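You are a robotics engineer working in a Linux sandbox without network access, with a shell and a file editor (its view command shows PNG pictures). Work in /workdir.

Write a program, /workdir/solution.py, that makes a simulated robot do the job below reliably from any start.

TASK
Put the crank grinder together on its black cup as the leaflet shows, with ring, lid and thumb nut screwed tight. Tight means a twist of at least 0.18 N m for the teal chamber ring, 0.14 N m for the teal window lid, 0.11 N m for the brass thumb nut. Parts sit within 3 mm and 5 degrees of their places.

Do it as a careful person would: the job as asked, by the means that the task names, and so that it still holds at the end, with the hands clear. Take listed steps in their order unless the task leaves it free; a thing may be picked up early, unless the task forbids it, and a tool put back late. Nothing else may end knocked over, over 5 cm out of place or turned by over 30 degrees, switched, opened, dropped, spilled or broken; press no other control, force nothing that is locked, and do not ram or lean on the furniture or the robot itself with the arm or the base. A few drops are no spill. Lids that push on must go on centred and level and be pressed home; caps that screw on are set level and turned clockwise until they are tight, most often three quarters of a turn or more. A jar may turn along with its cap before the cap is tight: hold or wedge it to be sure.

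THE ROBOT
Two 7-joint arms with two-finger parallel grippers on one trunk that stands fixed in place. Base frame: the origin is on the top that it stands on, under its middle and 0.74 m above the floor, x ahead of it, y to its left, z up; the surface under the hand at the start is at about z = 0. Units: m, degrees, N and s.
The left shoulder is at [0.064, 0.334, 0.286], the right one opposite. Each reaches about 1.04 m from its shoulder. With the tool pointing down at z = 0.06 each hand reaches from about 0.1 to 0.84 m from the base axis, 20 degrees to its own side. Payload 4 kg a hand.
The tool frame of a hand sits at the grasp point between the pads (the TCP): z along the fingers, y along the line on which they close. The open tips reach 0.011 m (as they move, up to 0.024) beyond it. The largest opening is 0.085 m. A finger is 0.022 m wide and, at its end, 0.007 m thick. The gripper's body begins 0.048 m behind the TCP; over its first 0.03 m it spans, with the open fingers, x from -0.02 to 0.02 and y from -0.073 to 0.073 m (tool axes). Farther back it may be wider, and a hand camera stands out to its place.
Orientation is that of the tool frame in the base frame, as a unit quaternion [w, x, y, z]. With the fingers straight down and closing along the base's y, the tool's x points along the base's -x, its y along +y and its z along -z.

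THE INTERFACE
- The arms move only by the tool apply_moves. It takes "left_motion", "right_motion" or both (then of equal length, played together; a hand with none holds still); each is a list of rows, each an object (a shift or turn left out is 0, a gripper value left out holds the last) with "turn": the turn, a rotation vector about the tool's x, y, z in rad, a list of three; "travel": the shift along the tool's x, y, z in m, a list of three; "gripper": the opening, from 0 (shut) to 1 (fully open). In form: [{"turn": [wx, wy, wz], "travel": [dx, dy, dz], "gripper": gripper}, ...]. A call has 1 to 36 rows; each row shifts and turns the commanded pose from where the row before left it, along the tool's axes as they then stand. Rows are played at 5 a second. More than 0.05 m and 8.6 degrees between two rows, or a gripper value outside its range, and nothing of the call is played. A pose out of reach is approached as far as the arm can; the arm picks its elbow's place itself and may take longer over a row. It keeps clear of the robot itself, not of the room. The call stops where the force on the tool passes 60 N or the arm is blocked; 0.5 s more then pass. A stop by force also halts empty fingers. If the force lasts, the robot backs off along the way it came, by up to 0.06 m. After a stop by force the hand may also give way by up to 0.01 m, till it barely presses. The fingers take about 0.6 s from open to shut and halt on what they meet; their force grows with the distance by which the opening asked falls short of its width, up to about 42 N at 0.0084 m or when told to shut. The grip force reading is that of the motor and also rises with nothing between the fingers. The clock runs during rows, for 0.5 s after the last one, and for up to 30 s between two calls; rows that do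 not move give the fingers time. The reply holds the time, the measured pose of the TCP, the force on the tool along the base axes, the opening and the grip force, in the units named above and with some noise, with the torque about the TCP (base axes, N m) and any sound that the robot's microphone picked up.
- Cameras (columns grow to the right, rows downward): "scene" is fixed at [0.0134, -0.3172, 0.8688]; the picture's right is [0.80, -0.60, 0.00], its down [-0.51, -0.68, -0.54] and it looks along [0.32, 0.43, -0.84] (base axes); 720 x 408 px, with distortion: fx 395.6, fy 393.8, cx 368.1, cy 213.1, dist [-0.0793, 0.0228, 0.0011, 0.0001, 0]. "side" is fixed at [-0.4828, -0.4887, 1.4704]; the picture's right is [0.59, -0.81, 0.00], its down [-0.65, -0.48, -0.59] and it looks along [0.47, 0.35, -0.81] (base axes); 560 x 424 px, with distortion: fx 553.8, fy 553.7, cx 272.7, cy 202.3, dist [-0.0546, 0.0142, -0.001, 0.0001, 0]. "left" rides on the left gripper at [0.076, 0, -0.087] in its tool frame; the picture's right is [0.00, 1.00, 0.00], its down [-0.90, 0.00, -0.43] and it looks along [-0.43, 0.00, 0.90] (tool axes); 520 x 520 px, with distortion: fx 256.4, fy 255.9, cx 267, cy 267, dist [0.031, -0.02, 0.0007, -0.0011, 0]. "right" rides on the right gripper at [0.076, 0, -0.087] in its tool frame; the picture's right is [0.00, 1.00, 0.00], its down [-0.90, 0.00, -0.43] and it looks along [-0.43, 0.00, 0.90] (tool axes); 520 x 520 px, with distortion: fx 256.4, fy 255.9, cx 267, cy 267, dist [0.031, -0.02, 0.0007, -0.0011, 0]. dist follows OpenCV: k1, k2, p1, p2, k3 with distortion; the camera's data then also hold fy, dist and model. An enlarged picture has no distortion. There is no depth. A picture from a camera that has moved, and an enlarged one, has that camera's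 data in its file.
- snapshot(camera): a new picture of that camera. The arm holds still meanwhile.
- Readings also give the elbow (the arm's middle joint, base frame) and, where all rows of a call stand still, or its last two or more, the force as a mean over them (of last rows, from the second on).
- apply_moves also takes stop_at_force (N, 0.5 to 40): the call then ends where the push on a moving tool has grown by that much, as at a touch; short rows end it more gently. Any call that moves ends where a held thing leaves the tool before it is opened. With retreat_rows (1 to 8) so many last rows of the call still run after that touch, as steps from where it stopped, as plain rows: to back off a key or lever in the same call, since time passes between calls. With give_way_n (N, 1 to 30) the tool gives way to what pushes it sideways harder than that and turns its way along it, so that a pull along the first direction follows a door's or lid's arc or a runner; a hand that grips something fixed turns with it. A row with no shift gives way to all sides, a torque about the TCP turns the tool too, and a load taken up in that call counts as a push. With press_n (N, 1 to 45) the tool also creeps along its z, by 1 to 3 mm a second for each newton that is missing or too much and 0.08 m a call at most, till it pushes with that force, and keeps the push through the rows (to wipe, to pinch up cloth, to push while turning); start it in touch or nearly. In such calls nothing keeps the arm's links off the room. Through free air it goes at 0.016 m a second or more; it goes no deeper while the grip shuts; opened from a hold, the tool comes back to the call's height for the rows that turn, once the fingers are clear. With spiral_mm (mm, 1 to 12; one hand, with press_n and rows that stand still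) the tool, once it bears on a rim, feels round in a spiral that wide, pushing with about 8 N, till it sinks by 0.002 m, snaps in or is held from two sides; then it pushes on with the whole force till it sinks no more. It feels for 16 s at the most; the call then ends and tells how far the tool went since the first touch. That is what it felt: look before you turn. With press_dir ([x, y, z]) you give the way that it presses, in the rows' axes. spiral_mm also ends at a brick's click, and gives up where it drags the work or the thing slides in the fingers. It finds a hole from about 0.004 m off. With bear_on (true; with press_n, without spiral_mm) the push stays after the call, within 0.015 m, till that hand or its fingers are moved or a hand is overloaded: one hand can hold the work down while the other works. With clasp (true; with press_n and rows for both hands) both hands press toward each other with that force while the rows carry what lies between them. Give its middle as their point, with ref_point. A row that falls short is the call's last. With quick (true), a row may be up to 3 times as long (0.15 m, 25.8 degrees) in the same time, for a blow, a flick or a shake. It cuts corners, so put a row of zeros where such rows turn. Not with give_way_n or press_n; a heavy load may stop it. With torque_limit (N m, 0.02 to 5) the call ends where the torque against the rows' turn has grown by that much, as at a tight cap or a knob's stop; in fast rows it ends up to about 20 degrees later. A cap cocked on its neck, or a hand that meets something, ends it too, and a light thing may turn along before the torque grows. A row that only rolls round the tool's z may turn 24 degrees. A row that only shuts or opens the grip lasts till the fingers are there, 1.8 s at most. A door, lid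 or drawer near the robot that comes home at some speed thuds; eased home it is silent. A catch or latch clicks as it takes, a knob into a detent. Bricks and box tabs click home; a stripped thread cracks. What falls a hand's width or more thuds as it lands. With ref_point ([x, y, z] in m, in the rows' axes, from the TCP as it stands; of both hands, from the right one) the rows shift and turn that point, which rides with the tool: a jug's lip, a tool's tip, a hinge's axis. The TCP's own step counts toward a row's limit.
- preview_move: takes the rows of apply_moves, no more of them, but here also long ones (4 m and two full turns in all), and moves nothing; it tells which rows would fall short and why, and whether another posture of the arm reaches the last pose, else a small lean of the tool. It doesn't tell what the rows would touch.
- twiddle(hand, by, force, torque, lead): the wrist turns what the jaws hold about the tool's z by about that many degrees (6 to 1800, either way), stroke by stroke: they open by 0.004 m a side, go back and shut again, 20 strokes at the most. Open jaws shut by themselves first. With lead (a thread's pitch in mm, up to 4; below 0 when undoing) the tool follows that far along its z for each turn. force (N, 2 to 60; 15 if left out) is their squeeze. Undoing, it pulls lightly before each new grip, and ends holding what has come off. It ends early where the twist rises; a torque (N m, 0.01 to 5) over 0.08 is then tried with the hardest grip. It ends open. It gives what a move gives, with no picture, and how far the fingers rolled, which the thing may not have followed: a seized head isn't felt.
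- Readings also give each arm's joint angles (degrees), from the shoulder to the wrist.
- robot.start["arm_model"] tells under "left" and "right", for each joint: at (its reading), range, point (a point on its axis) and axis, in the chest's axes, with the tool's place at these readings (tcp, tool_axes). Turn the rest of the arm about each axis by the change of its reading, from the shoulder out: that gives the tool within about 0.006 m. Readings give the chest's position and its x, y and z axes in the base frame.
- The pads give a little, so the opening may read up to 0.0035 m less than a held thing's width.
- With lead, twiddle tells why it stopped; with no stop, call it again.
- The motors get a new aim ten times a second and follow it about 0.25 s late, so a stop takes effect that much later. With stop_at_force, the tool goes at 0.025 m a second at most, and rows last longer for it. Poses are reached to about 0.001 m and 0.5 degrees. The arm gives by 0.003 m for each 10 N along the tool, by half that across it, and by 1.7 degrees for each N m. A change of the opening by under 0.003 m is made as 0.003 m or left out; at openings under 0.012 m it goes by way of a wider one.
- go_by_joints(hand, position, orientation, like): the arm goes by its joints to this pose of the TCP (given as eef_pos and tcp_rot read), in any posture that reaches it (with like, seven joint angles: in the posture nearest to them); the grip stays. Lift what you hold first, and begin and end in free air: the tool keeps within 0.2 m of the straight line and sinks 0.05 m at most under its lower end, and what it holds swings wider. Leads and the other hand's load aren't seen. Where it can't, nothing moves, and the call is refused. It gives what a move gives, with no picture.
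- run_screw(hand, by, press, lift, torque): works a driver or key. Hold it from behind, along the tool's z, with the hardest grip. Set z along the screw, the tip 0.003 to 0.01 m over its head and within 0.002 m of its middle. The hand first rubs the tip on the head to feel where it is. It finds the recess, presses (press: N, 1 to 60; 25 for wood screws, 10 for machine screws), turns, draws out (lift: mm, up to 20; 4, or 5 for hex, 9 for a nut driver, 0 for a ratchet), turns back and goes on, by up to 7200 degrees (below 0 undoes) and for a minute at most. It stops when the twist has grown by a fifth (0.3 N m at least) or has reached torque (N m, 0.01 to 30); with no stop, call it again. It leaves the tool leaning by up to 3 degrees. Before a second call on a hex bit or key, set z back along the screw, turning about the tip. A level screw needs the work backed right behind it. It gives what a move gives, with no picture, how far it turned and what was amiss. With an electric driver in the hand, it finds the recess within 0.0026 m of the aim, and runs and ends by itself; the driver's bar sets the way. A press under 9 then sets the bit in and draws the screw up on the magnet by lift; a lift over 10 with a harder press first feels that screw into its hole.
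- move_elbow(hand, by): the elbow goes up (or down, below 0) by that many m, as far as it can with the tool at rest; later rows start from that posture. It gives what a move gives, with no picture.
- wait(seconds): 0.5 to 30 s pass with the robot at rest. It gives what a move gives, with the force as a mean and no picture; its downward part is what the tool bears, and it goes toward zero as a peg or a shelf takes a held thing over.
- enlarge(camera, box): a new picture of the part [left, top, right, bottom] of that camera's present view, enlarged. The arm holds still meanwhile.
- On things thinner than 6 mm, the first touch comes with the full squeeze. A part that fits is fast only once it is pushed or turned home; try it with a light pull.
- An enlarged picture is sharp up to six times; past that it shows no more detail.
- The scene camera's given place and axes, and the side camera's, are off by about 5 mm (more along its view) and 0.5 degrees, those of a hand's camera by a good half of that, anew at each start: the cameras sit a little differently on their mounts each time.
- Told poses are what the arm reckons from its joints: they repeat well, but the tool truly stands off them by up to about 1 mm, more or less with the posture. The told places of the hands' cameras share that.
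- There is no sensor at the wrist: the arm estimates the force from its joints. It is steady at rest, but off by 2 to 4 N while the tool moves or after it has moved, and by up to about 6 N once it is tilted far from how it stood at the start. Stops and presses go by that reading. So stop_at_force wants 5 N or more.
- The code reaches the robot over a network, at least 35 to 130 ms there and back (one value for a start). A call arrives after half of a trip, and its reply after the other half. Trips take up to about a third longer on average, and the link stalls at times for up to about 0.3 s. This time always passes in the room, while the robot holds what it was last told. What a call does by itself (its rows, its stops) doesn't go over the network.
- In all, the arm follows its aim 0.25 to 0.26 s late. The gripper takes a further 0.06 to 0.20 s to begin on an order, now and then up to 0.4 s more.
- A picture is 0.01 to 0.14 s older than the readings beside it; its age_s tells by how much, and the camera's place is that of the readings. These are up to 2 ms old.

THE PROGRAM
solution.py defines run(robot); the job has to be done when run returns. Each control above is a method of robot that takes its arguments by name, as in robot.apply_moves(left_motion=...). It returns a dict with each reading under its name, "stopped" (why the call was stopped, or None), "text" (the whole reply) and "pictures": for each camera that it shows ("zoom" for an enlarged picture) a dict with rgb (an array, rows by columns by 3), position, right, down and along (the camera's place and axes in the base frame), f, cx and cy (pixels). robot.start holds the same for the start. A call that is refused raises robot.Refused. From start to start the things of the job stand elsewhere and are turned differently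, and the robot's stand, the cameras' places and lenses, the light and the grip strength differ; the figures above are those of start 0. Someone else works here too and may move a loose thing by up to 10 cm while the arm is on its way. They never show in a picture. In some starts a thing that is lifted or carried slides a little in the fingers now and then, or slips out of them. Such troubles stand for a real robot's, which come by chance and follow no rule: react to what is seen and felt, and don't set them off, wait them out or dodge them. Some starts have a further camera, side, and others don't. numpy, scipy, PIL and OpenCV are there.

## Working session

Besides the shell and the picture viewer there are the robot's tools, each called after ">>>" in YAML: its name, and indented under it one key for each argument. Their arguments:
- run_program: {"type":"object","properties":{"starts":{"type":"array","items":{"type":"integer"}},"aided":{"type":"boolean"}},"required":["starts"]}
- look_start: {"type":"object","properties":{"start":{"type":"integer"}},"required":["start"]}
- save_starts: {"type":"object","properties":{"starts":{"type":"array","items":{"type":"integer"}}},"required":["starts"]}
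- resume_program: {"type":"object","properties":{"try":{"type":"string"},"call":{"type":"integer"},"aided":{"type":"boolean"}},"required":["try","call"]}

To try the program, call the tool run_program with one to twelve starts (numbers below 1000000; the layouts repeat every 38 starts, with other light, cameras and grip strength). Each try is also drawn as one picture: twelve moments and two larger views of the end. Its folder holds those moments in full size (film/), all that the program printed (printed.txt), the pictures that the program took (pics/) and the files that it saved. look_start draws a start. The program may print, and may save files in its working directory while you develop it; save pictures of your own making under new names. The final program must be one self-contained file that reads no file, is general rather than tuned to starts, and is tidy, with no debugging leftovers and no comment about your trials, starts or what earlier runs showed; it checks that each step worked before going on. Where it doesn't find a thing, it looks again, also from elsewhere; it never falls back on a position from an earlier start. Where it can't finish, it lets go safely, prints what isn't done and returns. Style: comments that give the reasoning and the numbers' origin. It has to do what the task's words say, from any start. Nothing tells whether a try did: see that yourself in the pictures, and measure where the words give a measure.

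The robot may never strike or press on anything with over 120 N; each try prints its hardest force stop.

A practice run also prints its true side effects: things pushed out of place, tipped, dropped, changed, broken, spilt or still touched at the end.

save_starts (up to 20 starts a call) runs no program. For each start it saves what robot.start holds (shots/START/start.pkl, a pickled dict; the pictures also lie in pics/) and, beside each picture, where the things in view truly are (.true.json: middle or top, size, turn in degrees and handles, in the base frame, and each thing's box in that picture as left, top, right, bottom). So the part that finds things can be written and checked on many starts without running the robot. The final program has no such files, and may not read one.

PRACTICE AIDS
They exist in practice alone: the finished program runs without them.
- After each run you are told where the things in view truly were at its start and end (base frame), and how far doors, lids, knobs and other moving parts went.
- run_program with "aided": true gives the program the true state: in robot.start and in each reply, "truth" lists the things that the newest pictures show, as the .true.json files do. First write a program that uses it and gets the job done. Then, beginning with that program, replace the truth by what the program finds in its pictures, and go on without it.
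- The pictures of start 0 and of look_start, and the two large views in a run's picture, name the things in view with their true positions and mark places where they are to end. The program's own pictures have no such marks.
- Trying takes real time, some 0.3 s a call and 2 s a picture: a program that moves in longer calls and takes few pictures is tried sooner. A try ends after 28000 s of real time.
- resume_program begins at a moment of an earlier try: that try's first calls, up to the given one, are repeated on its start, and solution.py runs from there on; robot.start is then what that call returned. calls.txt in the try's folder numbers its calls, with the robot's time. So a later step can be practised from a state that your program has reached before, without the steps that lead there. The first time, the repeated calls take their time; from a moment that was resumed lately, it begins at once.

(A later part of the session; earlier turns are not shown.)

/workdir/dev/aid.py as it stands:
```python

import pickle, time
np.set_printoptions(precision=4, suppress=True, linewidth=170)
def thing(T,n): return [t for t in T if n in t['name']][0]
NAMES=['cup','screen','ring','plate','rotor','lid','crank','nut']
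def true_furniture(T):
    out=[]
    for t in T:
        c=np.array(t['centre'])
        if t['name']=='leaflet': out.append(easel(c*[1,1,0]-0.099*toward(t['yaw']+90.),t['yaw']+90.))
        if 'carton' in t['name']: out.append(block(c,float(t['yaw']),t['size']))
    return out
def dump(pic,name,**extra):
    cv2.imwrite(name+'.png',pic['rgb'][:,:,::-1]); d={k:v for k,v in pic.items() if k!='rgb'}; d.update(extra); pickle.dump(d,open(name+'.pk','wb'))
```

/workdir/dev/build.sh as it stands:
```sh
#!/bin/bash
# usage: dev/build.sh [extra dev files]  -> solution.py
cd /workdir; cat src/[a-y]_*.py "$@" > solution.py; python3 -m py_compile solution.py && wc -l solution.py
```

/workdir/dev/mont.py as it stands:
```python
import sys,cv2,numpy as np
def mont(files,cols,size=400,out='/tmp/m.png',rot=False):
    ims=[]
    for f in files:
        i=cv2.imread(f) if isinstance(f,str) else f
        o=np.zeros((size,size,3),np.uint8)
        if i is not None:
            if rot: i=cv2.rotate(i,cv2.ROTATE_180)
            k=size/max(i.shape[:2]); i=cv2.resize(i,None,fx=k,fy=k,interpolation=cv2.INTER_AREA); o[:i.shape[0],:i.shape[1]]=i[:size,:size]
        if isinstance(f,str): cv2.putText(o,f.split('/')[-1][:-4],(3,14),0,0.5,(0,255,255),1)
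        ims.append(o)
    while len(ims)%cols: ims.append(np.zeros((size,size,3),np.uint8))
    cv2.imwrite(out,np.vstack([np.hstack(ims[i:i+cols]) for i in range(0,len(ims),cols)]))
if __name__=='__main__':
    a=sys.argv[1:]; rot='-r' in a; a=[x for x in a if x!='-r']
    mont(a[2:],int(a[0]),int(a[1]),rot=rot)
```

```bash
cd /workdir; export OMP_NUM_THREADS=1 OPENBLAS_NUM_THREADS=1; (python3 dev/mock.py $(seq 0 18) > /tmp/m1.txt 2>&1 &  python3 dev/mock.py $(seq 19 37) > /tmp/m2.txt 2>&1; wait); cat /tmp/m1.txt /tmp/m2.txt | uniq -c | cut -c1-170
```

```text
      1 0 ok t 701 leaps 12 cpu 5 worst -0 ['mount', 'tighten', 'set_gap']
      1    SHORT left ['mount', 'tighten_nut', 'back_off'] slack -3.5 [ -5.  88.  -1. 149.  77. -99.  55.]
      1 At the nut: the left arm finds no way out.
      1    SHORT left ['let_go', 'back_off', 'set_gap'] slack -3.5 [ -5.  88.  -1. 149.  77. -99.  55.]
      1    SHORT left ['recover', 'let_go', 'back_off'] slack -5.2 [-15.  89.  10. 150.  93. -96.  59.]
      1 At the nut: the left arm finds no way out.
      1    SHORT left ['let_go', 'back_off', 'set_gap'] slack -5.2 [-15.  89.  10. 150.  93. -96.  59.]
      1    SHORT left ['recover', 'let_go', 'back_off'] slack -5.1 [-18.  89.  13. 150.  97. -95.  59.]
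      1 At the nut: the left arm finds no way out.
      1    SHORT left ['let_go', 'back_off', 'set_gap'] slack -3.8 [-26.  87.  21. 149. 108. -93.  58.]
      1    SHORT left ['recover', 'let_go', 'back_off'] slack -3.0 [-28.  86.  24. 148. 111. -92.  57.]
      1    SHORT left ['park', 'leap', 'travel'] slack -0.2 [ -20.    8.   47.  145.  134. -110.  -16.]
      1    SHORT left ['mount', 'tighten_nut', 'back_off'] slack -3.5 [ -5.  88.  -1. 149.  77. -99.  55.]
      1 At the nut: the left arm finds no way out.
      1    SHORT left ['let_go', 'back_off', 'set_gap'] slack -3.5 [ -5.  88.  -1. 149.  77. -99.  55.]
      1    SHORT left ['recover', 'let_go', 'back_off'] slack -5.2 [-15.  89.  11. 150.  93. -96.  59.]
      1 At the nut: the left arm finds no way out.
      1    SHORT left ['let_go', 'back_off', 'set_gap'] slack -5.2 [-15.  89.  11. 150.  93. -96.  59.]
      1    SHORT left ['recover', 'let_go', 'back_off'] slack -5.1 [-18.  89.  13. 150.  97. -95.  59.]
      1 At the nut: the left arm finds no way out.
      1 1 LEFT nut t 939 leaps 19 cpu 14 worst -0 ['mount', 'tighten', 'set_gap']
      6 At the ring: no arm finds a clear way there.
      1 2 LEFT ring t 374 leaps 7 cpu 6 worst 10 ['fetch', 'pick', 'set_gap']
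      6 At the ring: no arm finds a clear way there.
      1 3 LEFT ring t 366 leaps 9 cpu 4 worst 11 ['place_cup', 'pick', 'set_gap']
      1 4 ok t 658 leaps 8 cpu 4 worst -0 ['mount', 'tighten', 'set_gap']
      1 5 ok t 697 leaps 12 cpu 4 worst -0 ['mount', 'tighten', 'set_gap']
      1    SHORT left ['tighten_nut', 'present_knob', 'roll_to'] slack -10.5 [  8.  35. -53. 111.  35.  52. 186.]
      1    SHORT left ['present_knob', 'take_top', 'set_gap'] slack -10.5 [  8.  35. -53. 111.  35.  52. 186.]
      1    SHORT left ['tighten_nut', 'present_knob', 'take_top'] slack -10.5 [  8.  35. -53. 111.  35.  52. 186.]
      1    SHORT left ['tighten_nut', 'present_knob', 'take_top'] slack -9.8 [  8.  36. -52. 111.  36.  51. 185.]
      1    SHORT left ['present_knob', 'take_top', 'set_gap'] slack -8.2 [  9.  37. -51. 112.  38.  49. 183.]
      1    SHORT left ['tighten_nut', 'present_knob', 'turn'] slack -248.2 [ -1.  75. -98. 112.  73.  92. 423.]
      1    SHORT left ['tighten_nut', 'present_knob', 'turn'] slack -255.6 [ -1.  76. -99. 112.  73.  93. 431.]
      1    SHORT left ['present_knob', 'turn', 'relax'] slack -255.6 [ -1.  76. -99. 112.  73.  93. 431.]
      1    SHORT left ['present_knob', 'release', 'set_gap'] slack -255.6 [ -1.  76. -99. 112.  73.  93. 431.]
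      1    SHORT left ['tighten_nut', 'present_knob', 'rise'] slack -256.9 [  -1.   73. -102.  110.   70.   95.  432.]
      1    SHORT left ['present_knob', 'rise', 'set_gap'] slack -256.9 [  -1.   73. -102.  110.   70.   95.  432.]
      1    SHORT left ['tighten_nut', 'present_knob', 'roll_to'] slack -256.9 [  -1.   73. -102.  110.   70.   95.  432.]
      1    SHORT left ['tighten_nut', 'present_knob', 'roll_to'] slack -238.3 [  -1.   70. -100.  110.   68.   92.  413.]
      1    SHORT left ['present_knob', 'take_top', 'set_gap'] slack -112.9 [ -2.  49. -77. 110.  53.  68. 288.]
      1    SHORT left ['tighten_nut', 'present_knob', 'take_top'] slack -112.9 [ -2.  49. -77. 110.  53.  68. 288.]
      1    SHORT left ['tighten_nut', 'present_knob', 'take_top'] slack -112.3 [ -1.  50. -77. 111.  54.  67. 287.]
      1    SHORT left ['present_knob', 'take_top', 'set_gap'] slack -110.5 [ -0.  52. -74. 112.  57.  65. 285.]
      1    SHORT left ['tighten_nut', 'present_knob', 'turn'] slack -145.4 [ -1.  58. -81. 112.  62.  71. 320.]
      1    SHORT left ['present_knob', 'turn', 'relax'] slack -145.4 [ -1.  58. -81. 112.  62.  71. 320.]
      1    SHORT left ['present_knob', 'release', 'set_gap'] slack -145.4 [ -1.  58. -81. 112.  62.  71. 320.]
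      1    SHORT left ['tighten_nut', 'present_knob', 'rise'] slack -147.9 [ -3.  56. -84. 110.  58.  74. 323.]
      1    SHORT left ['present_knob', 'rise', 'set_gap'] slack -147.9 [ -3.  56. -84. 110.  58.  74. 323.]
      1    SHORT left ['mount', 'tighten_nut', 'roll_to'] slack -147.9 [ -3.  56. -84. 110.  58.  74. 323.]
      1    SHORT left ['mount', 'tighten_nut', 'roll_to'] slack -130.9 [ -2.  52. -81. 110.  56.  71. 306.]
      1    SHORT left ['tighten_nut', 'take_top', 'set_gap'] slack -34.8 [  7.  35. -54. 110.  35.  53. 210.]
      1    SHORT left ['mount', 'tighten_nut', 'take_top'] slack -34.8 [  7.  35. -54. 110.  35.  53. 210.]
      1    SHORT left ['mount', 'tighten_nut', 'take_top'] slack -34.1 [  7.  35. -53. 111.  36.  52. 209.]
      1    SHORT left ['tighten_nut', 'take_top', 'set_gap'] slack -31.9 [  9.  37. -51. 112.  38.  49. 207.]
      1    SHORT left ['mount', 'tighten_nut', 'centre_crank'] slack -31.5 [  9.  38. -51. 113.  39.  49. 206.]
      1    SHORT left ['mount', 'tighten_nut', 'centre_crank'] slack -28.1 [ 10.  37. -49. 113.  38.  48. 203.]
      1    SHORT left ['mount', 'tighten_nut', 'wind'] slack -11.6 [ 13.  35. -44. 113.  34.  46. 187.]
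      1    SHORT left ['mount', 'tighten_nut', 'wind'] slack -15.6 [ 12.  35. -45. 113.  35.  46. 191.]
      1    SHORT left ['mount', 'tighten_nut', 'wind'] slack -19.5 [ 12.  36. -47. 113.  36.  47. 195.]
      1    SHORT left ['mount', 'tighten_nut', 'wind'] slack -23.5 [ 11.  36. -48. 113.  37.  47. 199.]
      1    SHORT left ['mount', 'tighten_nut', 'wind'] slack -27.5 [ 10.  37. -49. 113.  38.  48. 202.]
      1    SHORT left ['mount', 'tighten_nut', 'wind'] slack -31.5 [  9.  38. -51. 113.  39.  49. 206.]
      1    SHORT left ['mount', 'tighten_nut', 'wind'] slack -35.5 [  9.  38. -52. 113.  40.  49. 210.]
      1    SHORT left ['mount', 'tighten_nut', 'wind'] slack -39.5 [  8.  39. -53. 113.  41.  50. 214.]
      1    SHORT left ['mount', 'tighten_nut', 'wind'] slack -43.5 [  7.  39. -54. 113.  42.  50. 218.]
      1    SHORT left ['mount', 'tighten_nut', 'relax'] slack -43.5 [  7.  39. -54. 113.  42.  50. 218.]
      1    SHORT left ['tighten_nut', 'release', 'set_gap'] slack -43.5 [  7.  39. -54. 113.  42.  50. 218.]
      1    SHORT left ['mount', 'tighten_nut', 'roll_to'] slack -43.5 [  7.  39. -54. 113.  42.  50. 218.]
      1    SHORT left ['mount', 'tighten_nut', 'roll_to'] slack -31.4 [  9.  38. -51. 113.  39.  49. 206.]
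      1    SHORT left ['tighten_nut', 'take_top', 'set_gap'] slack -7.6 [ 14.  34. -43. 113.  33.  45. 183.]
      1    SHORT left ['mount', 'tighten_nut', 'take_top'] slack -7.6 [ 14.  34. -43. 113.  33.  45. 183.]
      1    SHORT left ['mount', 'tighten_nut', 'take_top'] slack -8.0 [ 14.  34. -43. 113.  32.  46. 183.]
      1    SHORT left ['tighten_nut', 'take_top', 'set_gap'] slack -8.0 [ 14.  34. -43. 113.  32.  46. 183.]
      1    SHORT left ['mount', 'tighten_nut', 'wind'] slack -12.0 [ 13.  34. -44. 113.  33.  46. 187.]
      1    SHORT left ['mount', 'tighten_nut', 'wind'] slack -15.9 [ 12.  35. -46. 112.  34.  47. 191.]
      1    SHORT left ['mount', 'tighten_nut', 'wind'] slack -19.9 [ 11.  36. -47. 112.  35.  47. 195.]
      1    SHORT left ['mount', 'tighten_nut', 'wind'] slack -23.9 [ 11.  36. -48. 112.  36.  48. 199.]
      1    SHORT left ['mount', 'tighten_nut', 'wind'] slack -27.8 [ 10.  37. -50. 112.  37.  49. 203.]
      1    SHORT left ['mount', 'tighten_nut', 'wind'] slack -31.8 [  9.  37. -51. 112.  38.  49. 207.]
      1    SHORT left ['mount', 'tighten_nut', 'wind'] slack -35.8 [  8.  38. -52. 112.  40.  50. 211.]
      1    SHORT left ['mount', 'tighten_nut', 'wind'] slack -39.8 [  8.  38. -54. 112.  41.  50. 215.]
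      1    SHORT left ['mount', 'tighten_nut', 'wind'] slack -43.8 [  7.  39. -55. 112.  42.  51. 219.]
      1    SHORT left ['mount', 'tighten_nut', 'relax'] slack -43.8 [  7.  39. -55. 112.  42.  51. 219.]
      1    SHORT left ['tighten_nut', 'release', 'set_gap'] slack -43.8 [  7.  39. -55. 112.  42.  51. 219.]
      1    SHORT left ['mount', 'tighten_nut', 'rise'] slack -46.7 [  5.  37. -58. 110.  38.  55. 222.]
      1    SHORT left ['tighten_nut', 'rise', 'set_gap'] slack -46.7 [  5.  37. -58. 110.  38.  55. 222.]
      1    SHORT left ['tighten_nut', 'park', 'travel'] slack -41.9 [  4.  35. -57. 111.  36.  54. 217.]
      1 6 ok t 732 leaps 11 cpu 10 worst -0 ['mount', 'tighten', 'set_gap']
      1 7 ok t 697 leaps 10 cpu 5 worst -0 ['mount', 'tighten', 'set_gap']
      1 /workdir/dev/mock.py:28: RuntimeWarning: All-NaN slice encountered
      1   if not ok.all() or lim.min()<0: print('   SHORT',h,who,'slack',np.round(np.nanmin(lim),1),np.round(q[np.nanargmin(lim)]) if ok.any() else '')
      1    SHORT right ['pick', 'go', 'travel'] slack 17.8 [-22.   1. -54. 127.  -6.  51. -44.]
      1 At the cup: the right arm fell short (out of reach).
      1    SHORT right ['recover', 'let_go', 'rise'] slack nan 
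      1    SHORT right ['let_go', 'rise', 'set_gap'] slack nan 
      1    SHORT right ['let_go', 'park', 'travel'] slack nan 
      1 At the cup: the right arm fell short (out of reach).
      1    SHORT right ['recover', 'let_go', 'rise'] slack nan 
      1    SHORT right ['let_go', 'rise', 'set_gap'] slack nan 
      1    SHORT right ['let_go', 'park', 'travel'] slack nan 
      1 At the cup: the right arm fell short (out of reach).
      1    SHORT right ['recover', 'let_go', 'rise'] slack nan 
      1    SHORT right ['let_go', 'rise', 'set_gap'] slack nan 
      1    SHORT right ['let_go', 'park', 'travel'] slack nan 
      1 At the cup: the right arm fell short (out of reach).
      1    SHORT right ['recover', 'let_go', 'rise'] slack nan 
      1    SHORT right ['let_go', 'rise', 'set_gap'] slack nan 
      1    SHORT right ['let_go', 'park', 'travel'] slack nan 
      1 At the cup: the right arm fell short (out of reach).
      1    SHORT right ['recover', 'let_go', 'rise'] slack nan 
      1    SHORT right ['let_go', 'rise', 'set_gap'] slack nan 
      1    SHORT right ['let_go', 'park', 'travel'] slack nan 
      1 At the cup: the right arm fell short (out of reach).
      1 8 LEFT cup t 57 leaps 0 cpu 4 worst 89 ['pick', 'go', 'travel']
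      1    SHORT left ['pick', 'go', 'travel'] slack 15.6 [-39.   3.  -1.  88.  -8. 101. -33.]
      1 At the cup: the left arm fell short (out of reach).
      1    SHORT left ['recover', 'let_go', 'rise'] slack nan 
      1    SHORT left ['let_go', 'rise', 'set_gap'] slack nan 
      1    SHORT left ['let_go', 'park', 'travel'] slack nan 
      1 At the cup: the left arm fell short (out of reach).
      1    SHORT left ['recover', 'let_go', 'rise'] slack nan 
      1    SHORT left ['let_go', 'rise', 'set_gap'] slack nan 
      1    SHORT left ['let_go', 'park', 'travel'] slack nan 
      1 At the cup: the left arm fell short (out of reach).
      1    SHORT left ['recover', 'let_go', 'rise'] slack nan 
      1    SHORT left ['let_go', 'rise', 'set_gap'] slack nan 
      1    SHORT left ['let_go', 'park', 'travel'] slack nan 
      1 At the cup: the left arm fell short (out of reach).
      1    SHORT left ['recover', 'let_go', 'rise'] slack nan 
      1    SHORT left ['let_go', 'rise', 'set_gap'] slack nan 
      1    SHORT left ['let_go', 'park', 'travel'] slack nan 
      1 At the cup: the left arm fell short (out of reach).
      1    SHORT left ['recover', 'let_go', 'rise'] slack nan 
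      1    SHORT left ['let_go', 'rise', 'set_gap'] slack nan 
      1    SHORT left ['let_go', 'park', 'travel'] slack nan 
      1 At the cup: the left arm fell short (out of reach).
      1 9 LEFT cup t 60 leaps 0 cpu 1 worst 119 ['pick', 'go', 'travel']
      2 At the nut: the left arm finds no way out.
      1    SHORT left ['recover', 'let_go', 'back_off'] slack -1.8 [  99.   81.   -0.   53. -131. -119.   33.]
      1 At the nut: the left arm finds no way out.
      1    SHORT left ['let_go', 'back_off', 'set_gap'] slack -1.8 [  99.   81.   -0.   53. -131. -119.   33.]
      1    SHORT left ['recover', 'let_go', 'back_off'] slack -11.4 [ 102.   87.    1.   34. -129. -128.   43.]
      1 At the nut: the left arm finds no way out.
      1    SHORT left ['let_go', 'back_off', 'set_gap'] slack -11.4 [ 102.   87.    1.   34. -129. -128.   43.]
      1    SHORT left ['recover', 'let_go', 'back_off'] slack -24.4 [ 104.  102.    9.   -2. -119. -141.   68.]
      1 At the nut: the left arm finds no way out.
      1    SHORT left ['let_go', 'back_off', 'set_gap'] slack nan 
      1    SHORT left ['recover', 'let_go', 'back_off'] slack nan 
      1 At the nut: the left arm finds no way out.
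      1 10 LEFT nut t 745 leaps 10 cpu 11 worst -71 ['recover', 'let_go', 'back_off']
      1 11 ok t 674 leaps 9 cpu 5 worst -0 ['mount', 'tighten', 'set_gap']
      1 12 ok t 668 leaps 9 cpu 5 worst -26 ['mount', 'tighten_nut', 'back_off']
      6 At the ring: no arm finds a clear way there.
      1 13 LEFT ring t 360 leaps 6 cpu 4 worst 5 ['place_cup', 'pick', 'set_gap']
      1 14 ok t 675 leaps 10 cpu 5 worst -0 ['mount', 'tighten', 'set_gap']
      1    SHORT right ['take_stations', 'park', 'travel'] slack 4.7 [  10.   11.  -43.  140.   11.   31. -138.]
      1 At the ring: the right arm fell short (out of reach).
      1    SHORT right ['recover', 'let_go', 'rise'] slack nan 
      1    SHORT right ['let_go', 'rise', 'set_gap'] slack nan 
      1    SHORT right ['let_go', 'park', 'travel'] slack nan 
      1 At the ring: the right arm fell short (out of reach).
      1    SHORT right ['recover', 'let_go', 'rise'] slack nan 
      1    SHORT right ['let_go', 'rise', 'set_gap'] slack nan 
      1    SHORT right ['let_go', 'park', 'travel'] slack nan 
      1 At the ring: the right arm fell short (out of reach).
      1    SHORT right ['recover', 'let_go', 'rise'] slack nan 
      1    SHORT right ['let_go', 'rise', 'set_gap'] slack nan 
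      1    SHORT right ['let_go', 'park', 'travel'] slack nan 
      1 At the ring: the right arm fell short (out of reach).
      1    SHORT right ['recover', 'let_go', 'rise'] slack nan 
      1    SHORT right ['let_go', 'rise', 'set_gap'] slack nan 
      1    SHORT right ['let_go', 'park', 'travel'] slack nan 
      1 At the ring: the right arm fell short (out of reach).
      1    SHORT right ['recover', 'let_go', 'rise'] slack nan 
      1    SHORT right ['let_go', 'rise', 'set_gap'] slack nan 
      1    SHORT right ['let_go', 'park', 'travel'] slack nan 
      1 At the ring: the right arm fell short (out of reach).
< truncated lines 179-269 >
...let_go', 'rise'] slack nan 
      1    SHORT left ['let_go', 'rise', 'set_gap'] slack nan 
      1    SHORT left ['let_go', 'park', 'travel'] slack nan 
      1 At the crank: the left arm fell short (out of reach).
      1 23 LEFT crank t 550 leaps 7 cpu 4 worst -0 ['mount', 'tighten', 'set_gap']
      1 24 ok t 706 leaps 11 cpu 4 worst -24 ['mount', 'tighten_nut', 'back_off']
      6 At the ring: no arm finds a clear way there.
      1 25 LEFT ring t 357 leaps 7 cpu 5 worst 11 ['place_cup', 'pick', 'set_gap']
      1    SHORT right ['pick', 'go', 'travel'] slack 20.1 [-46.  -0. -13.  95.  -9.  97. -33.]
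      1 At the screen: the right arm fell short (out of reach).
      1    SHORT right ['recover', 'let_go', 'rise'] slack nan 
      1    SHORT right ['let_go', 'rise', 'set_gap'] slack nan 
      1    SHORT right ['let_go', 'park', 'travel'] slack nan 
      1 At the screen: the right arm fell short (out of reach).
      1    SHORT right ['recover', 'let_go', 'rise'] slack nan 
      1    SHORT right ['let_go', 'rise', 'set_gap'] slack nan 
      1    SHORT right ['let_go', 'park', 'travel'] slack nan 
      1 At the screen: the right arm fell short (out of reach).
      1    SHORT right ['recover', 'let_go', 'rise'] slack nan 
      1    SHORT right ['let_go', 'rise', 'set_gap'] slack nan 
      1    SHORT right ['let_go', 'park', 'travel'] slack nan 
      1 At the screen: the right arm fell short (out of reach).
      1    SHORT right ['recover', 'let_go', 'rise'] slack nan 
      1    SHORT right ['let_go', 'rise', 'set_gap'] slack nan 
      1    SHORT right ['let_go', 'park', 'travel'] slack nan 
      1 At the screen: the right arm fell short (out of reach).
      1    SHORT right ['recover', 'let_go', 'rise'] slack nan 
      1    SHORT right ['let_go', 'rise', 'set_gap'] slack nan 
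      1    SHORT right ['let_go', 'park', 'travel'] slack nan 
      1 At the screen: the right arm fell short (out of reach).
      1 26 LEFT screen t 58 leaps 0 cpu 1 worst 79 ['pick', 'go', 'travel']
      1    SHORT right ['pick', 'go', 'travel'] slack 15.5 [ -9.  -5. -52. 129. -12.  51. -41.]
      1 At the ring: the right arm fell short (out of reach).
      1    SHORT right ['recover', 'let_go', 'rise'] slack nan 
      1    SHORT right ['let_go', 'rise', 'set_gap'] slack nan 
      1    SHORT right ['let_go', 'park', 'travel'] slack nan 
      1 At the ring: the right arm fell short (out of reach).
      1    SHORT right ['recover', 'let_go', 'rise'] slack nan 
      1    SHORT right ['let_go', 'rise', 'set_gap'] slack nan 
      1    SHORT right ['let_go', 'park', 'travel'] slack nan 
      1 At the ring: the right arm fell short (out of reach).
      1    SHORT right ['recover', 'let_go', 'rise'] slack nan 
      1    SHORT right ['let_go', 'rise', 'set_gap'] slack nan 
      1    SHORT right ['let_go', 'park', 'travel'] slack nan 
      1 At the ring: the right arm fell short (out of reach).
      1    SHORT right ['recover', 'let_go', 'rise'] slack nan 
      1    SHORT right ['let_go', 'rise', 'set_gap'] slack nan 
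      1    SHORT right ['let_go', 'park', 'travel'] slack nan 
      1 At the ring: the right arm fell short (out of reach).
      1    SHORT right ['recover', 'let_go', 'rise'] slack nan 
      1    SHORT right ['let_go', 'rise', 'set_gap'] slack nan 
      1    SHORT right ['let_go', 'park', 'travel'] slack nan 
      1 At the ring: the right arm fell short (out of reach).
      1 27 LEFT ring t 117 leaps 3 cpu 4 worst 15 ['fetch', 'pick', 'set_gap']
      1    SHORT right ['pick', 'go', 'travel'] slack 15.0 [ -9.  -4. -49. 130. -28.  53. -82.]
      1 At the screen: the right arm fell short (out of reach).
      1    SHORT right ['recover', 'let_go', 'rise'] slack nan 
      1    SHORT right ['let_go', 'rise', 'set_gap'] slack nan 
      1    SHORT right ['let_go', 'park', 'travel'] slack nan 
      1 At the screen: the right arm fell short (out of reach).
      1    SHORT right ['recover', 'let_go', 'rise'] slack nan 
      1    SHORT right ['let_go', 'rise', 'set_gap'] slack nan 
      1    SHORT right ['let_go', 'park', 'travel'] slack nan 
      1 At the screen: the right arm fell short (out of reach).
      1    SHORT right ['recover', 'let_go', 'rise'] slack nan 
      1    SHORT right ['let_go', 'rise', 'set_gap'] slack nan 
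      1    SHORT right ['let_go', 'park', 'travel'] slack nan 
      1 At the screen: the right arm fell short (out of reach).
      1    SHORT right ['recover', 'let_go', 'rise'] slack nan 
      1    SHORT right ['let_go', 'rise', 'set_gap'] slack nan 
      1    SHORT right ['let_go', 'park', 'travel'] slack nan 
      1 At the screen: the right arm fell short (out of reach).
      1    SHORT right ['recover', 'let_go', 'rise'] slack nan 
      1    SHORT right ['let_go', 'rise', 'set_gap'] slack nan 
      1    SHORT right ['let_go', 'park', 'travel'] slack nan 
      1 At the screen: the right arm fell short (out of reach).
      1 28 LEFT screen t 90 leaps 1 cpu 2 worst 11 ['place_cup', 'pick', 'set_gap']
      2 At the nut: the left arm finds no way out.
      1    SHORT left ['recover', 'let_go', 'back_off'] slack -1.8 [  99.   81.   -0.   53. -131. -119.   33.]
      1 At the nut: the left arm finds no way out.
      1    SHORT left ['let_go', 'back_off', 'set_gap'] slack -1.8 [  99.   81.   -0.   53. -131. -119.   33.]
      1    SHORT left ['recover', 'let_go', 'back_off'] slack -11.4 [ 102.   87.    1.   34. -128. -128.   43.]
      1 At the nut: the left arm finds no way out.
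      1    SHORT left ['let_go', 'back_off', 'set_gap'] slack -11.4 [ 102.   87.    1.   34. -128. -128.   43.]
      1    SHORT left ['recover', 'let_go', 'back_off'] slack -24.5 [ 104.  102.    9.   -3. -119. -142.   68.]
      1 At the nut: the left arm finds no way out.
      1    SHORT left ['let_go', 'back_off', 'set_gap'] slack nan 
      1    SHORT left ['recover', 'let_go', 'back_off'] slack nan 
      1 At the nut: the left arm finds no way out.
      1 29 LEFT nut t 782 leaps 9 cpu 10 worst -71 ['recover', 'let_go', 'back_off']
      1 30 ok t 694 leaps 10 cpu 4 worst -0 ['mount', 'tighten', 'set_gap']
      1    SHORT left ['pick', 'go', 'travel'] slack 18.5 [-16.  -6. -47. 127. -14.  57. -83.]
      1 At the plate: the left arm fell short (out of reach).
      1    SHORT left ['recover', 'let_go', 'rise'] slack nan 
      1    SHORT left ['let_go', 'rise', 'set_gap'] slack nan 
      1    SHORT left ['let_go', 'park', 'travel'] slack nan 
      1 At the plate: the left arm fell short (out of reach).
      1    SHORT left ['recover', 'let_go', 'rise'] slack nan 
      1    SHORT left ['let_go', 'rise', 'set_gap'] slack nan 
      1    SHORT left ['let_go', 'park', 'travel'] slack nan 
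      1 At the plate: the left arm fell short (out of reach).
      1    SHORT left ['recover', 'let_go', 'rise'] slack nan 
      1    SHORT left ['let_go', 'rise', 'set_gap'] slack nan 
      1    SHORT left ['let_go', 'park', 'travel'] slack nan 
      1 At the plate: the left arm fell short (out of reach).
      1    SHORT left ['recover', 'let_go', 'rise'] slack nan 
      1    SHORT left ['let_go', 'rise', 'set_gap'] slack nan 
      1    SHORT left ['let_go', 'park', 'travel'] slack nan 
      1 At the plate: the left arm fell short (out of reach).
      1    SHORT left ['recover', 'let_go', 'rise'] slack nan 
      1    SHORT left ['let_go', 'rise', 'set_gap'] slack nan 
      1    SHORT left ['let_go', 'park', 'travel'] slack nan 
      1 At the plate: the left arm fell short (out of reach).
      1 31 LEFT plate t 290 leaps 4 cpu 2 worst 3 ['mount', 'tighten', 'set_gap']
      6 At the ring: no arm finds a clear way there.
      1 32 LEFT ring t 372 leaps 9 cpu 5 worst 11 ['place_cup', 'pick', 'set_gap']
      1    SHORT left ['pick', 'go', 'travel'] slack 19.7 [-54.  -0. -21.  94.  -9.  97. -32.]
      1 At the crank: the left arm fell short (out of reach).
      1    SHORT left ['recover', 'let_go', 'rise'] slack nan 
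      1    SHORT left ['let_go', 'rise', 'set_gap'] slack nan 
      1    SHORT left ['let_go', 'park', 'travel'] slack nan 
      1 At the crank: the left arm fell short (out of reach).
      1    SHORT left ['recover', 'let_go', 'rise'] slack nan 
      1    SHORT left ['let_go', 'rise', 'set_gap'] slack nan 
      1    SHORT left ['let_go', 'park', 'travel'] slack nan 
      1 At the crank: the left arm fell short (out of reach).
      1    SHORT left ['recover', 'let_go', 'rise'] slack nan 
      1    SHORT left ['let_go', 'rise', 'set_gap'] slack nan 
      1    SHORT left ['let_go', 'park', 'travel'] slack nan 
      1 At the crank: the left arm fell short (out of reach).
      1    SHORT left ['recover', 'let_go', 'rise'] slack nan 
      1    SHORT left ['let_go', 'rise', 'set_gap'] slack nan 
      1    SHORT left ['let_go', 'park', 'travel'] slack nan 
      1 At the crank: the left arm fell short (out of reach).
      1    SHORT left ['recover', 'let_go', 'rise'] slack nan 
      1    SHORT left ['let_go', 'rise', 'set_gap'] slack nan 
      1    SHORT left ['let_go', 'park', 'travel'] slack nan 
      1 At the crank: the left arm fell short (out of reach).
      1 33 LEFT crank t 570 leaps 6 cpu 6 worst -0 ['mount', 'tighten', 'set_gap']
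      1    SHORT right ['pick', 'go', 'travel'] slack 19.7 [-28.  -1.   5.  95.  -8.  97. -33.]
      1 At the cup: the right arm fell short (out of reach).
      1    SHORT right ['recover', 'let_go', 'rise'] slack nan 
      1    SHORT right ['let_go', 'rise', 'set_gap'] slack nan 
      1    SHORT right ['let_go', 'park', 'travel'] slack nan 
      1 At the cup: the right arm fell short (out of reach).
      1    SHORT right ['recover', 'let_go', 'rise'] slack nan 
      1    SHORT right ['let_go', 'rise', 'set_gap'] slack nan 
      1    SHORT right ['let_go', 'park', 'travel'] slack nan 
      1 At the cup: the right arm fell short (out of reach).
      1    SHORT right ['recover', 'let_go', 'rise'] slack nan 
      1    SHORT right ['let_go', 'rise', 'set_gap'] slack nan 
      1    SHORT right ['let_go', 'park', 'travel'] slack nan 
      1 At the cup: the right arm fell short (out of reach).
      1    SHORT right ['recover', 'let_go', 'rise'] slack nan 
      1    SHORT right ['let_go', 'rise', 'set_gap'] slack nan 
      1    SHORT right ['let_go', 'park', 'travel'] slack nan 
      1 At the cup: the right arm fell short (out of reach).
      1    SHORT right ['recover', 'let_go', 'rise'] slack nan 
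      1    SHORT right ['let_go', 'rise', 'set_gap'] slack nan 
      1    SHORT right ['let_go', 'park', 'travel'] slack nan 
      1 At the cup: the right arm fell short (out of reach).
      1 34 LEFT cup t 65 leaps 1 cpu 1 worst 61 ['pick', 'go', 'travel']
      1    SHORT left ['mount', 'put_on', 'turn'] slack -229.3 [ -22.   97. -126.  121.   76.  125.  404.]
      1    SHORT left ['mount', 'put_on', 'turn'] slack -236.6 [ -22.   98. -127.  121.   76.  126.  412.]
      1    SHORT left ['put_on', 'turn', 'relax'] slack -236.6 [ -22.   98. -127.  121.   76.  126.  412.]
      1    SHORT left ['put_on', 'release', 'set_gap'] slack -236.6 [ -22.   98. -127.  121.   76.  126.  412.]
      1    SHORT left ['mount', 'run_down', 'roll_to'] slack -236.6 [ -22.   98. -127.  121.   76.  126.  412.]
      1    SHORT left ['mount', 'run_down', 'roll_to'] slack -219.1 [ -23.   96. -125.  121.   76.  123.  394.]
      1    SHORT left ['mount', 'run_down', 'turn'] slack -229.7 [ -23.   97. -125.  122.   77.  124.  405.]
      1    SHORT left ['mount', 'run_down', 'turn'] slack -237.1 [ -22.   98. -126.  122.   77.  125.  412.]
      1    SHORT left ['run_down', 'turn', 'relax'] slack -237.1 [ -22.   98. -126.  122.   77.  125.  412.]
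      1    SHORT left ['run_down', 'release', 'set_gap'] slack -237.1 [ -22.   98. -126.  122.   77.  125.  412.]
      1    SHORT left ['mount', 'run_down', 'rise'] slack -236.8 [ -22.   97. -127.  121.   75.  125.  412.]
      1    SHORT left ['run_down', 'rise', 'set_gap'] slack -236.3 [ -22.   94. -129.  119.   72.  125.  411.]
      1    SHORT left ['take_stations', 'park', 'travel'] slack -229.7 [ -24.   92. -129.  119.   70.  124.  405.]
      1 35 ok t 713 leaps 10 cpu 7 worst -0 ['mount', 'tighten', 'set_gap']
      1 36 ok t 727 leaps 11 cpu 4 worst -17 ['mount', 'tighten_nut', 'back_off']
      1    SHORT right ['mount', 'put_on', 'turn'] slack -1.2 [  38.   30.  -22.  136.   35.   19. -176.]
      1    SHORT right ['put_on', 'turn', 'relax'] slack -1.2 [  38.   30.  -22.  136.   35.   19. -176.]
      1    SHORT right ['put_on', 'release', 'set_gap'] slack -1.2 [  38.   30.  -22.  136.   35.   19. -176.]
      1    SHORT right ['mount', 'run_down', 'roll_to'] slack -1.2 [  38.   30.  -22.  136.   35.   19. -176.]
      1    SHORT right ['mount', 'run_down', 'turn'] slack -1.8 [  34.   32.  -28.  136.   44.   21. -177.]
      1    SHORT right ['mount', 'run_down', 'turn'] slack -7.1 [  35.   31.  -26.  136.   41.   20. -182.]
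      1    SHORT right ['run_down', 'turn', 'relax'] slack -7.1 [  35.   31.  -26.  136.   41.   20. -182.]
      1    SHORT right ['run_down', 'release', 'set_gap'] slack -7.1 [  35.   31.  -26.  136.   41.   20. -182.]
      1    SHORT right ['mount', 'run_down', 'rise'] slack -4.9 [  33.   30.  -29.  136.   39.   23. -180.]
      1    SHORT right ['run_down', 'rise', 'set_gap'] slack -0.5 [  28.   27.  -35.  134.   34.   27. -175.]
      1    SHORT right ['take_stations', 'park', 'travel'] slack 8.5 [  -1.   17.  -52.  137.   20.   34. -149.]
      1 At the ring: the right arm fell short (out of reach).
      1    SHORT right ['recover', 'let_go', 'rise'] slack nan 
      1    SHORT right ['let_go', 'rise', 'set_gap'] slack nan 
      1    SHORT right ['let_go', 'park', 'travel'] slack nan 
      1 At the ring: the right arm fell short (out of reach).
      1    SHORT right ['recover', 'let_go', 'rise'] slack nan 
      1    SHORT right ['let_go', 'rise', 'set_gap'] slack nan 
      1    SHORT right ['let_go', 'park', 'travel'] slack nan 
      1 At the ring: the right arm fell short (out of reach).
      1    SHORT right ['recover', 'let_go', 'rise'] slack nan 
      1    SHORT right ['let_go', 'rise', 'set_gap'] slack nan 
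      1    SHORT right ['let_go', 'park', 'travel'] slack nan 
      1 At the ring: the right arm fell short (out of reach).
      1    SHORT right ['recover', 'let_go', 'rise'] slack nan 
      1    SHORT right ['let_go', 'rise', 'set_gap'] slack nan 
      1    SHORT right ['let_go', 'park', 'travel'] slack nan 
      1 At the ring: the right arm fell short (out of reach).
      1    SHORT right ['recover', 'let_go', 'rise'] slack nan 
      1    SHORT right ['let_go', 'rise', 'set_gap'] slack nan 
      1    SHORT right ['let_go', 'park', 'travel'] slack nan 
      1 At the ring: the right arm fell short (out of reach).
      1 37 LEFT ring t 176 leaps 2 cpu 4 worst 11 ['place_cup', 'pick', 'set_gap']
```

```bash
cd /workdir; dev/build.sh dev/aid.py dev/hook.py dev/e12.py
```

```text
2079 solution.py
```

>>> run_program:
  starts: [4,13,54]
  aided: true

```text
start 4: the program ran to its end; ended at 874 s after 487 calls; force stops 0; side effects: none; picture: runs/036_start4/film.png
truly, at the start (base frame, m): black catch cup middle [0.415, -0.105, 0.011], turned -65.0 degrees; gold sifting screen middle [0.531, 0.26, 0.006], turned -34.0 degrees; red toothed plate middle [0.439, -0.29, 0.008], turned -92.0 degrees; purple rotor middle [0.214, 0.134, 0.021], turned 147.0 degrees; grinder crank middle [0.42, 0.067, 0.015], turned 21.0 degrees; teal chamber ring middle [0.42, -0.008, 0.017], turned -93.0 degrees; teal window lid middle [0.436, 0.239, 0.011], turned -13.0 degrees; brass thumb nut middle [0.376, 0.167, 0.006], turned -44.0 degrees; stock carton middle [0.4, -0.47, 0.045], turned -87.0 degrees; leaflet middle [0.699, 0.03, 0.133], turned -90.0 degrees
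truly, at the end (base frame, m): black catch cup middle [0.395, -0.045, 0.011], turned 39.0 degrees; gold sifting screen middle [0.301, -0.001, 0.006], turned -4.0 degrees; red toothed plate middle [0.293, 0.144, 0.008], turned 137.0 degrees; purple rotor middle [0.211, 0.089, 0.013], turned -56.0 degrees; grinder crank middle [0.345, 0.055, 0.009], turned -110.0 degrees; teal chamber ring middle [0.271, -0.105, 0.028], turned -149.0 degrees; teal window lid middle [0.219, -0.006, 0.011], turned 105.0 degrees; brass thumb nut middle [0.46, 0.0, 0.006], turned 146.0 degrees; leaflet middle [0.699, 0.03, 0.133], turned -90.0 degrees; stock carton middle [0.4, -0.47, 0.045], turned -87.0 degrees
[175] topple screen no arm finds a clear way there
[208] screen su 0.87 tilt 0 true 0
[308] ring su 0.63 tilt 90 true 90
[403] plate su 0.90 tilt 0 true 0
[521] rotor su 0.49 tilt 126 true 122
[628] lid su 0.69 tilt 179 true 180
[715] crank su 0.57 tilt 91 true 90
[755] topple nut no arm finds a clear way there
[792] nut su 0.80 tilt 0 true 0
[874] cup su 0.84 tilt 180 true 180
[874] END calls 487 real 814 cpu 94

start 13: the program ran to its end; ended at 876 s after 490 calls; force stops 0; side effects: none; picture: runs/036_start13/film.png
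truly, at the start (base frame, m): black catch cup middle [0.165, 0.259, 0.011], turned -101.0 degrees; gold sifting screen middle [-0.097, 0.251, 0.006], turned -25.0 degrees; red toothed plate middle [0.186, -0.191, 0.008], turned 23.0 degrees; purple rotor middle [0.317, 0.124, 0.021], turned 19.0 degrees; grinder crank middle [0.201, 0.068, 0.015], turned 110.0 degrees; teal chamber ring middle [0.314, -0.006, 0.017], turned 20.0 degrees; teal window lid middle [0.056, 0.126, 0.011], turned 105.0 degrees; brass thumb nut middle [0.453, 0.061, 0.006], turned -107.0 degrees; leaflet middle [0.394, 0.331, 0.133], turned -45.0 degrees; stock carton middle [0.509, -0.226, 0.045], turned -42.0 degrees
truly, at the end (base frame, m): 
[61] Calibrating on the lid failed: this is not the lid.
[190] topple crank no arm finds a clear way there
[227] crank su 0.78 tilt 2 true 0
[264] topple nut no arm finds a clear way there
[303] nut su 0.83 tilt 0 true 0
[404] cup su 0.81 tilt 180 true 180
[520] screen the left arm finds no way out
[605] ring su 0.39 tilt 172 true 0
[716] plate su 0.01 tilt 101 true 0
[795] rotor su 0.28 tilt 55 true 0
[876] lid su 0.01 tilt 111 true 0
[876] END calls 490 real 820 cpu 91

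start 54: the program ran to its end; ended at 901 s after 496 calls; force stops 0; side effects: none; picture: runs/036_start54/film.png
truly, at the start (base frame, m): black catch cup middle [0.354, 0.24, 0.011], turned -176.0 degrees; gold sifting screen middle [0.275, 0.298, 0.006], turned -9.0 degrees; red toothed plate middle [0.315, -0.051, 0.008], turned -13.0 degrees; purple rotor middle [0.409, 0.059, 0.021], turned 111.0 degrees; grinder crank middle [0.24, -0.271, 0.015], turned -175.0 degrees; teal chamber ring middle [0.189, 0.103, 0.017], turned 82.0 degrees; teal window lid middle [0.155, 0.307, 0.011], turned -174.0 degrees; brass thumb nut middle [0.105, -0.087, 0.006], turned -11.0 degrees; leaflet middle [0.59, 0.175, 0.133], turned -85.0 degrees; stock carton middle [0.3, 0.63, 0.045], turned -93.0 degrees
truly, at the end (base frame, m): 
[253] rotor su 0.53 tilt 121 true 122
[338] lid su 0.70 tilt 179 true 180
[460] crank su 0.61 tilt 28 true 154
[491] topple nut no arm finds a clear way there
[526] nut su 0.82 tilt 2 true 0
[564] topple cup no arm finds a clear way there
[635] cup su 0.86 tilt 0 true 0
[732] screen su 0.33 tilt 178 true 106
[771] topple ring no arm finds a clear way there
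[813] ring su 0.75 tilt 0 true 0
[865] topple plate no arm finds a clear way there
[901] plate su 0.62 tilt 7 true 0
[901] END calls 496 real 823 cpu 94
```

```bash
cd /workdir; ls runs/036_start*/x*_0.png | sed 's/runs.036_start//;s/_0.png//' | tr '\n' ' '; python3 dev/mont.py 5 330 runs/036_start4/x*ring_?.png runs/036_start4/x*rotor_?.png runs/036_start4/x*lid_?.png runs/036_start4/x*crank_?.png runs/036_start4/x*cup_?.png
```

```text
13/x030_crank 13/x035_nut 13/x040_cup 13/x049_ring 13/x054_plate 13/x059_rotor 13/x064_lid 4/x030_screen 4/x035_ring 4/x040_plate 4/x045_rotor 4/x050_lid 4/x055_crank 4/x060_nut 4/x065_cup 54/x029_rotor 54/x034_lid 54/x040_crank 54/x045_nut 54/x050_cup 54/x055_screen 54/x060_ring 54/x065_plate 
```

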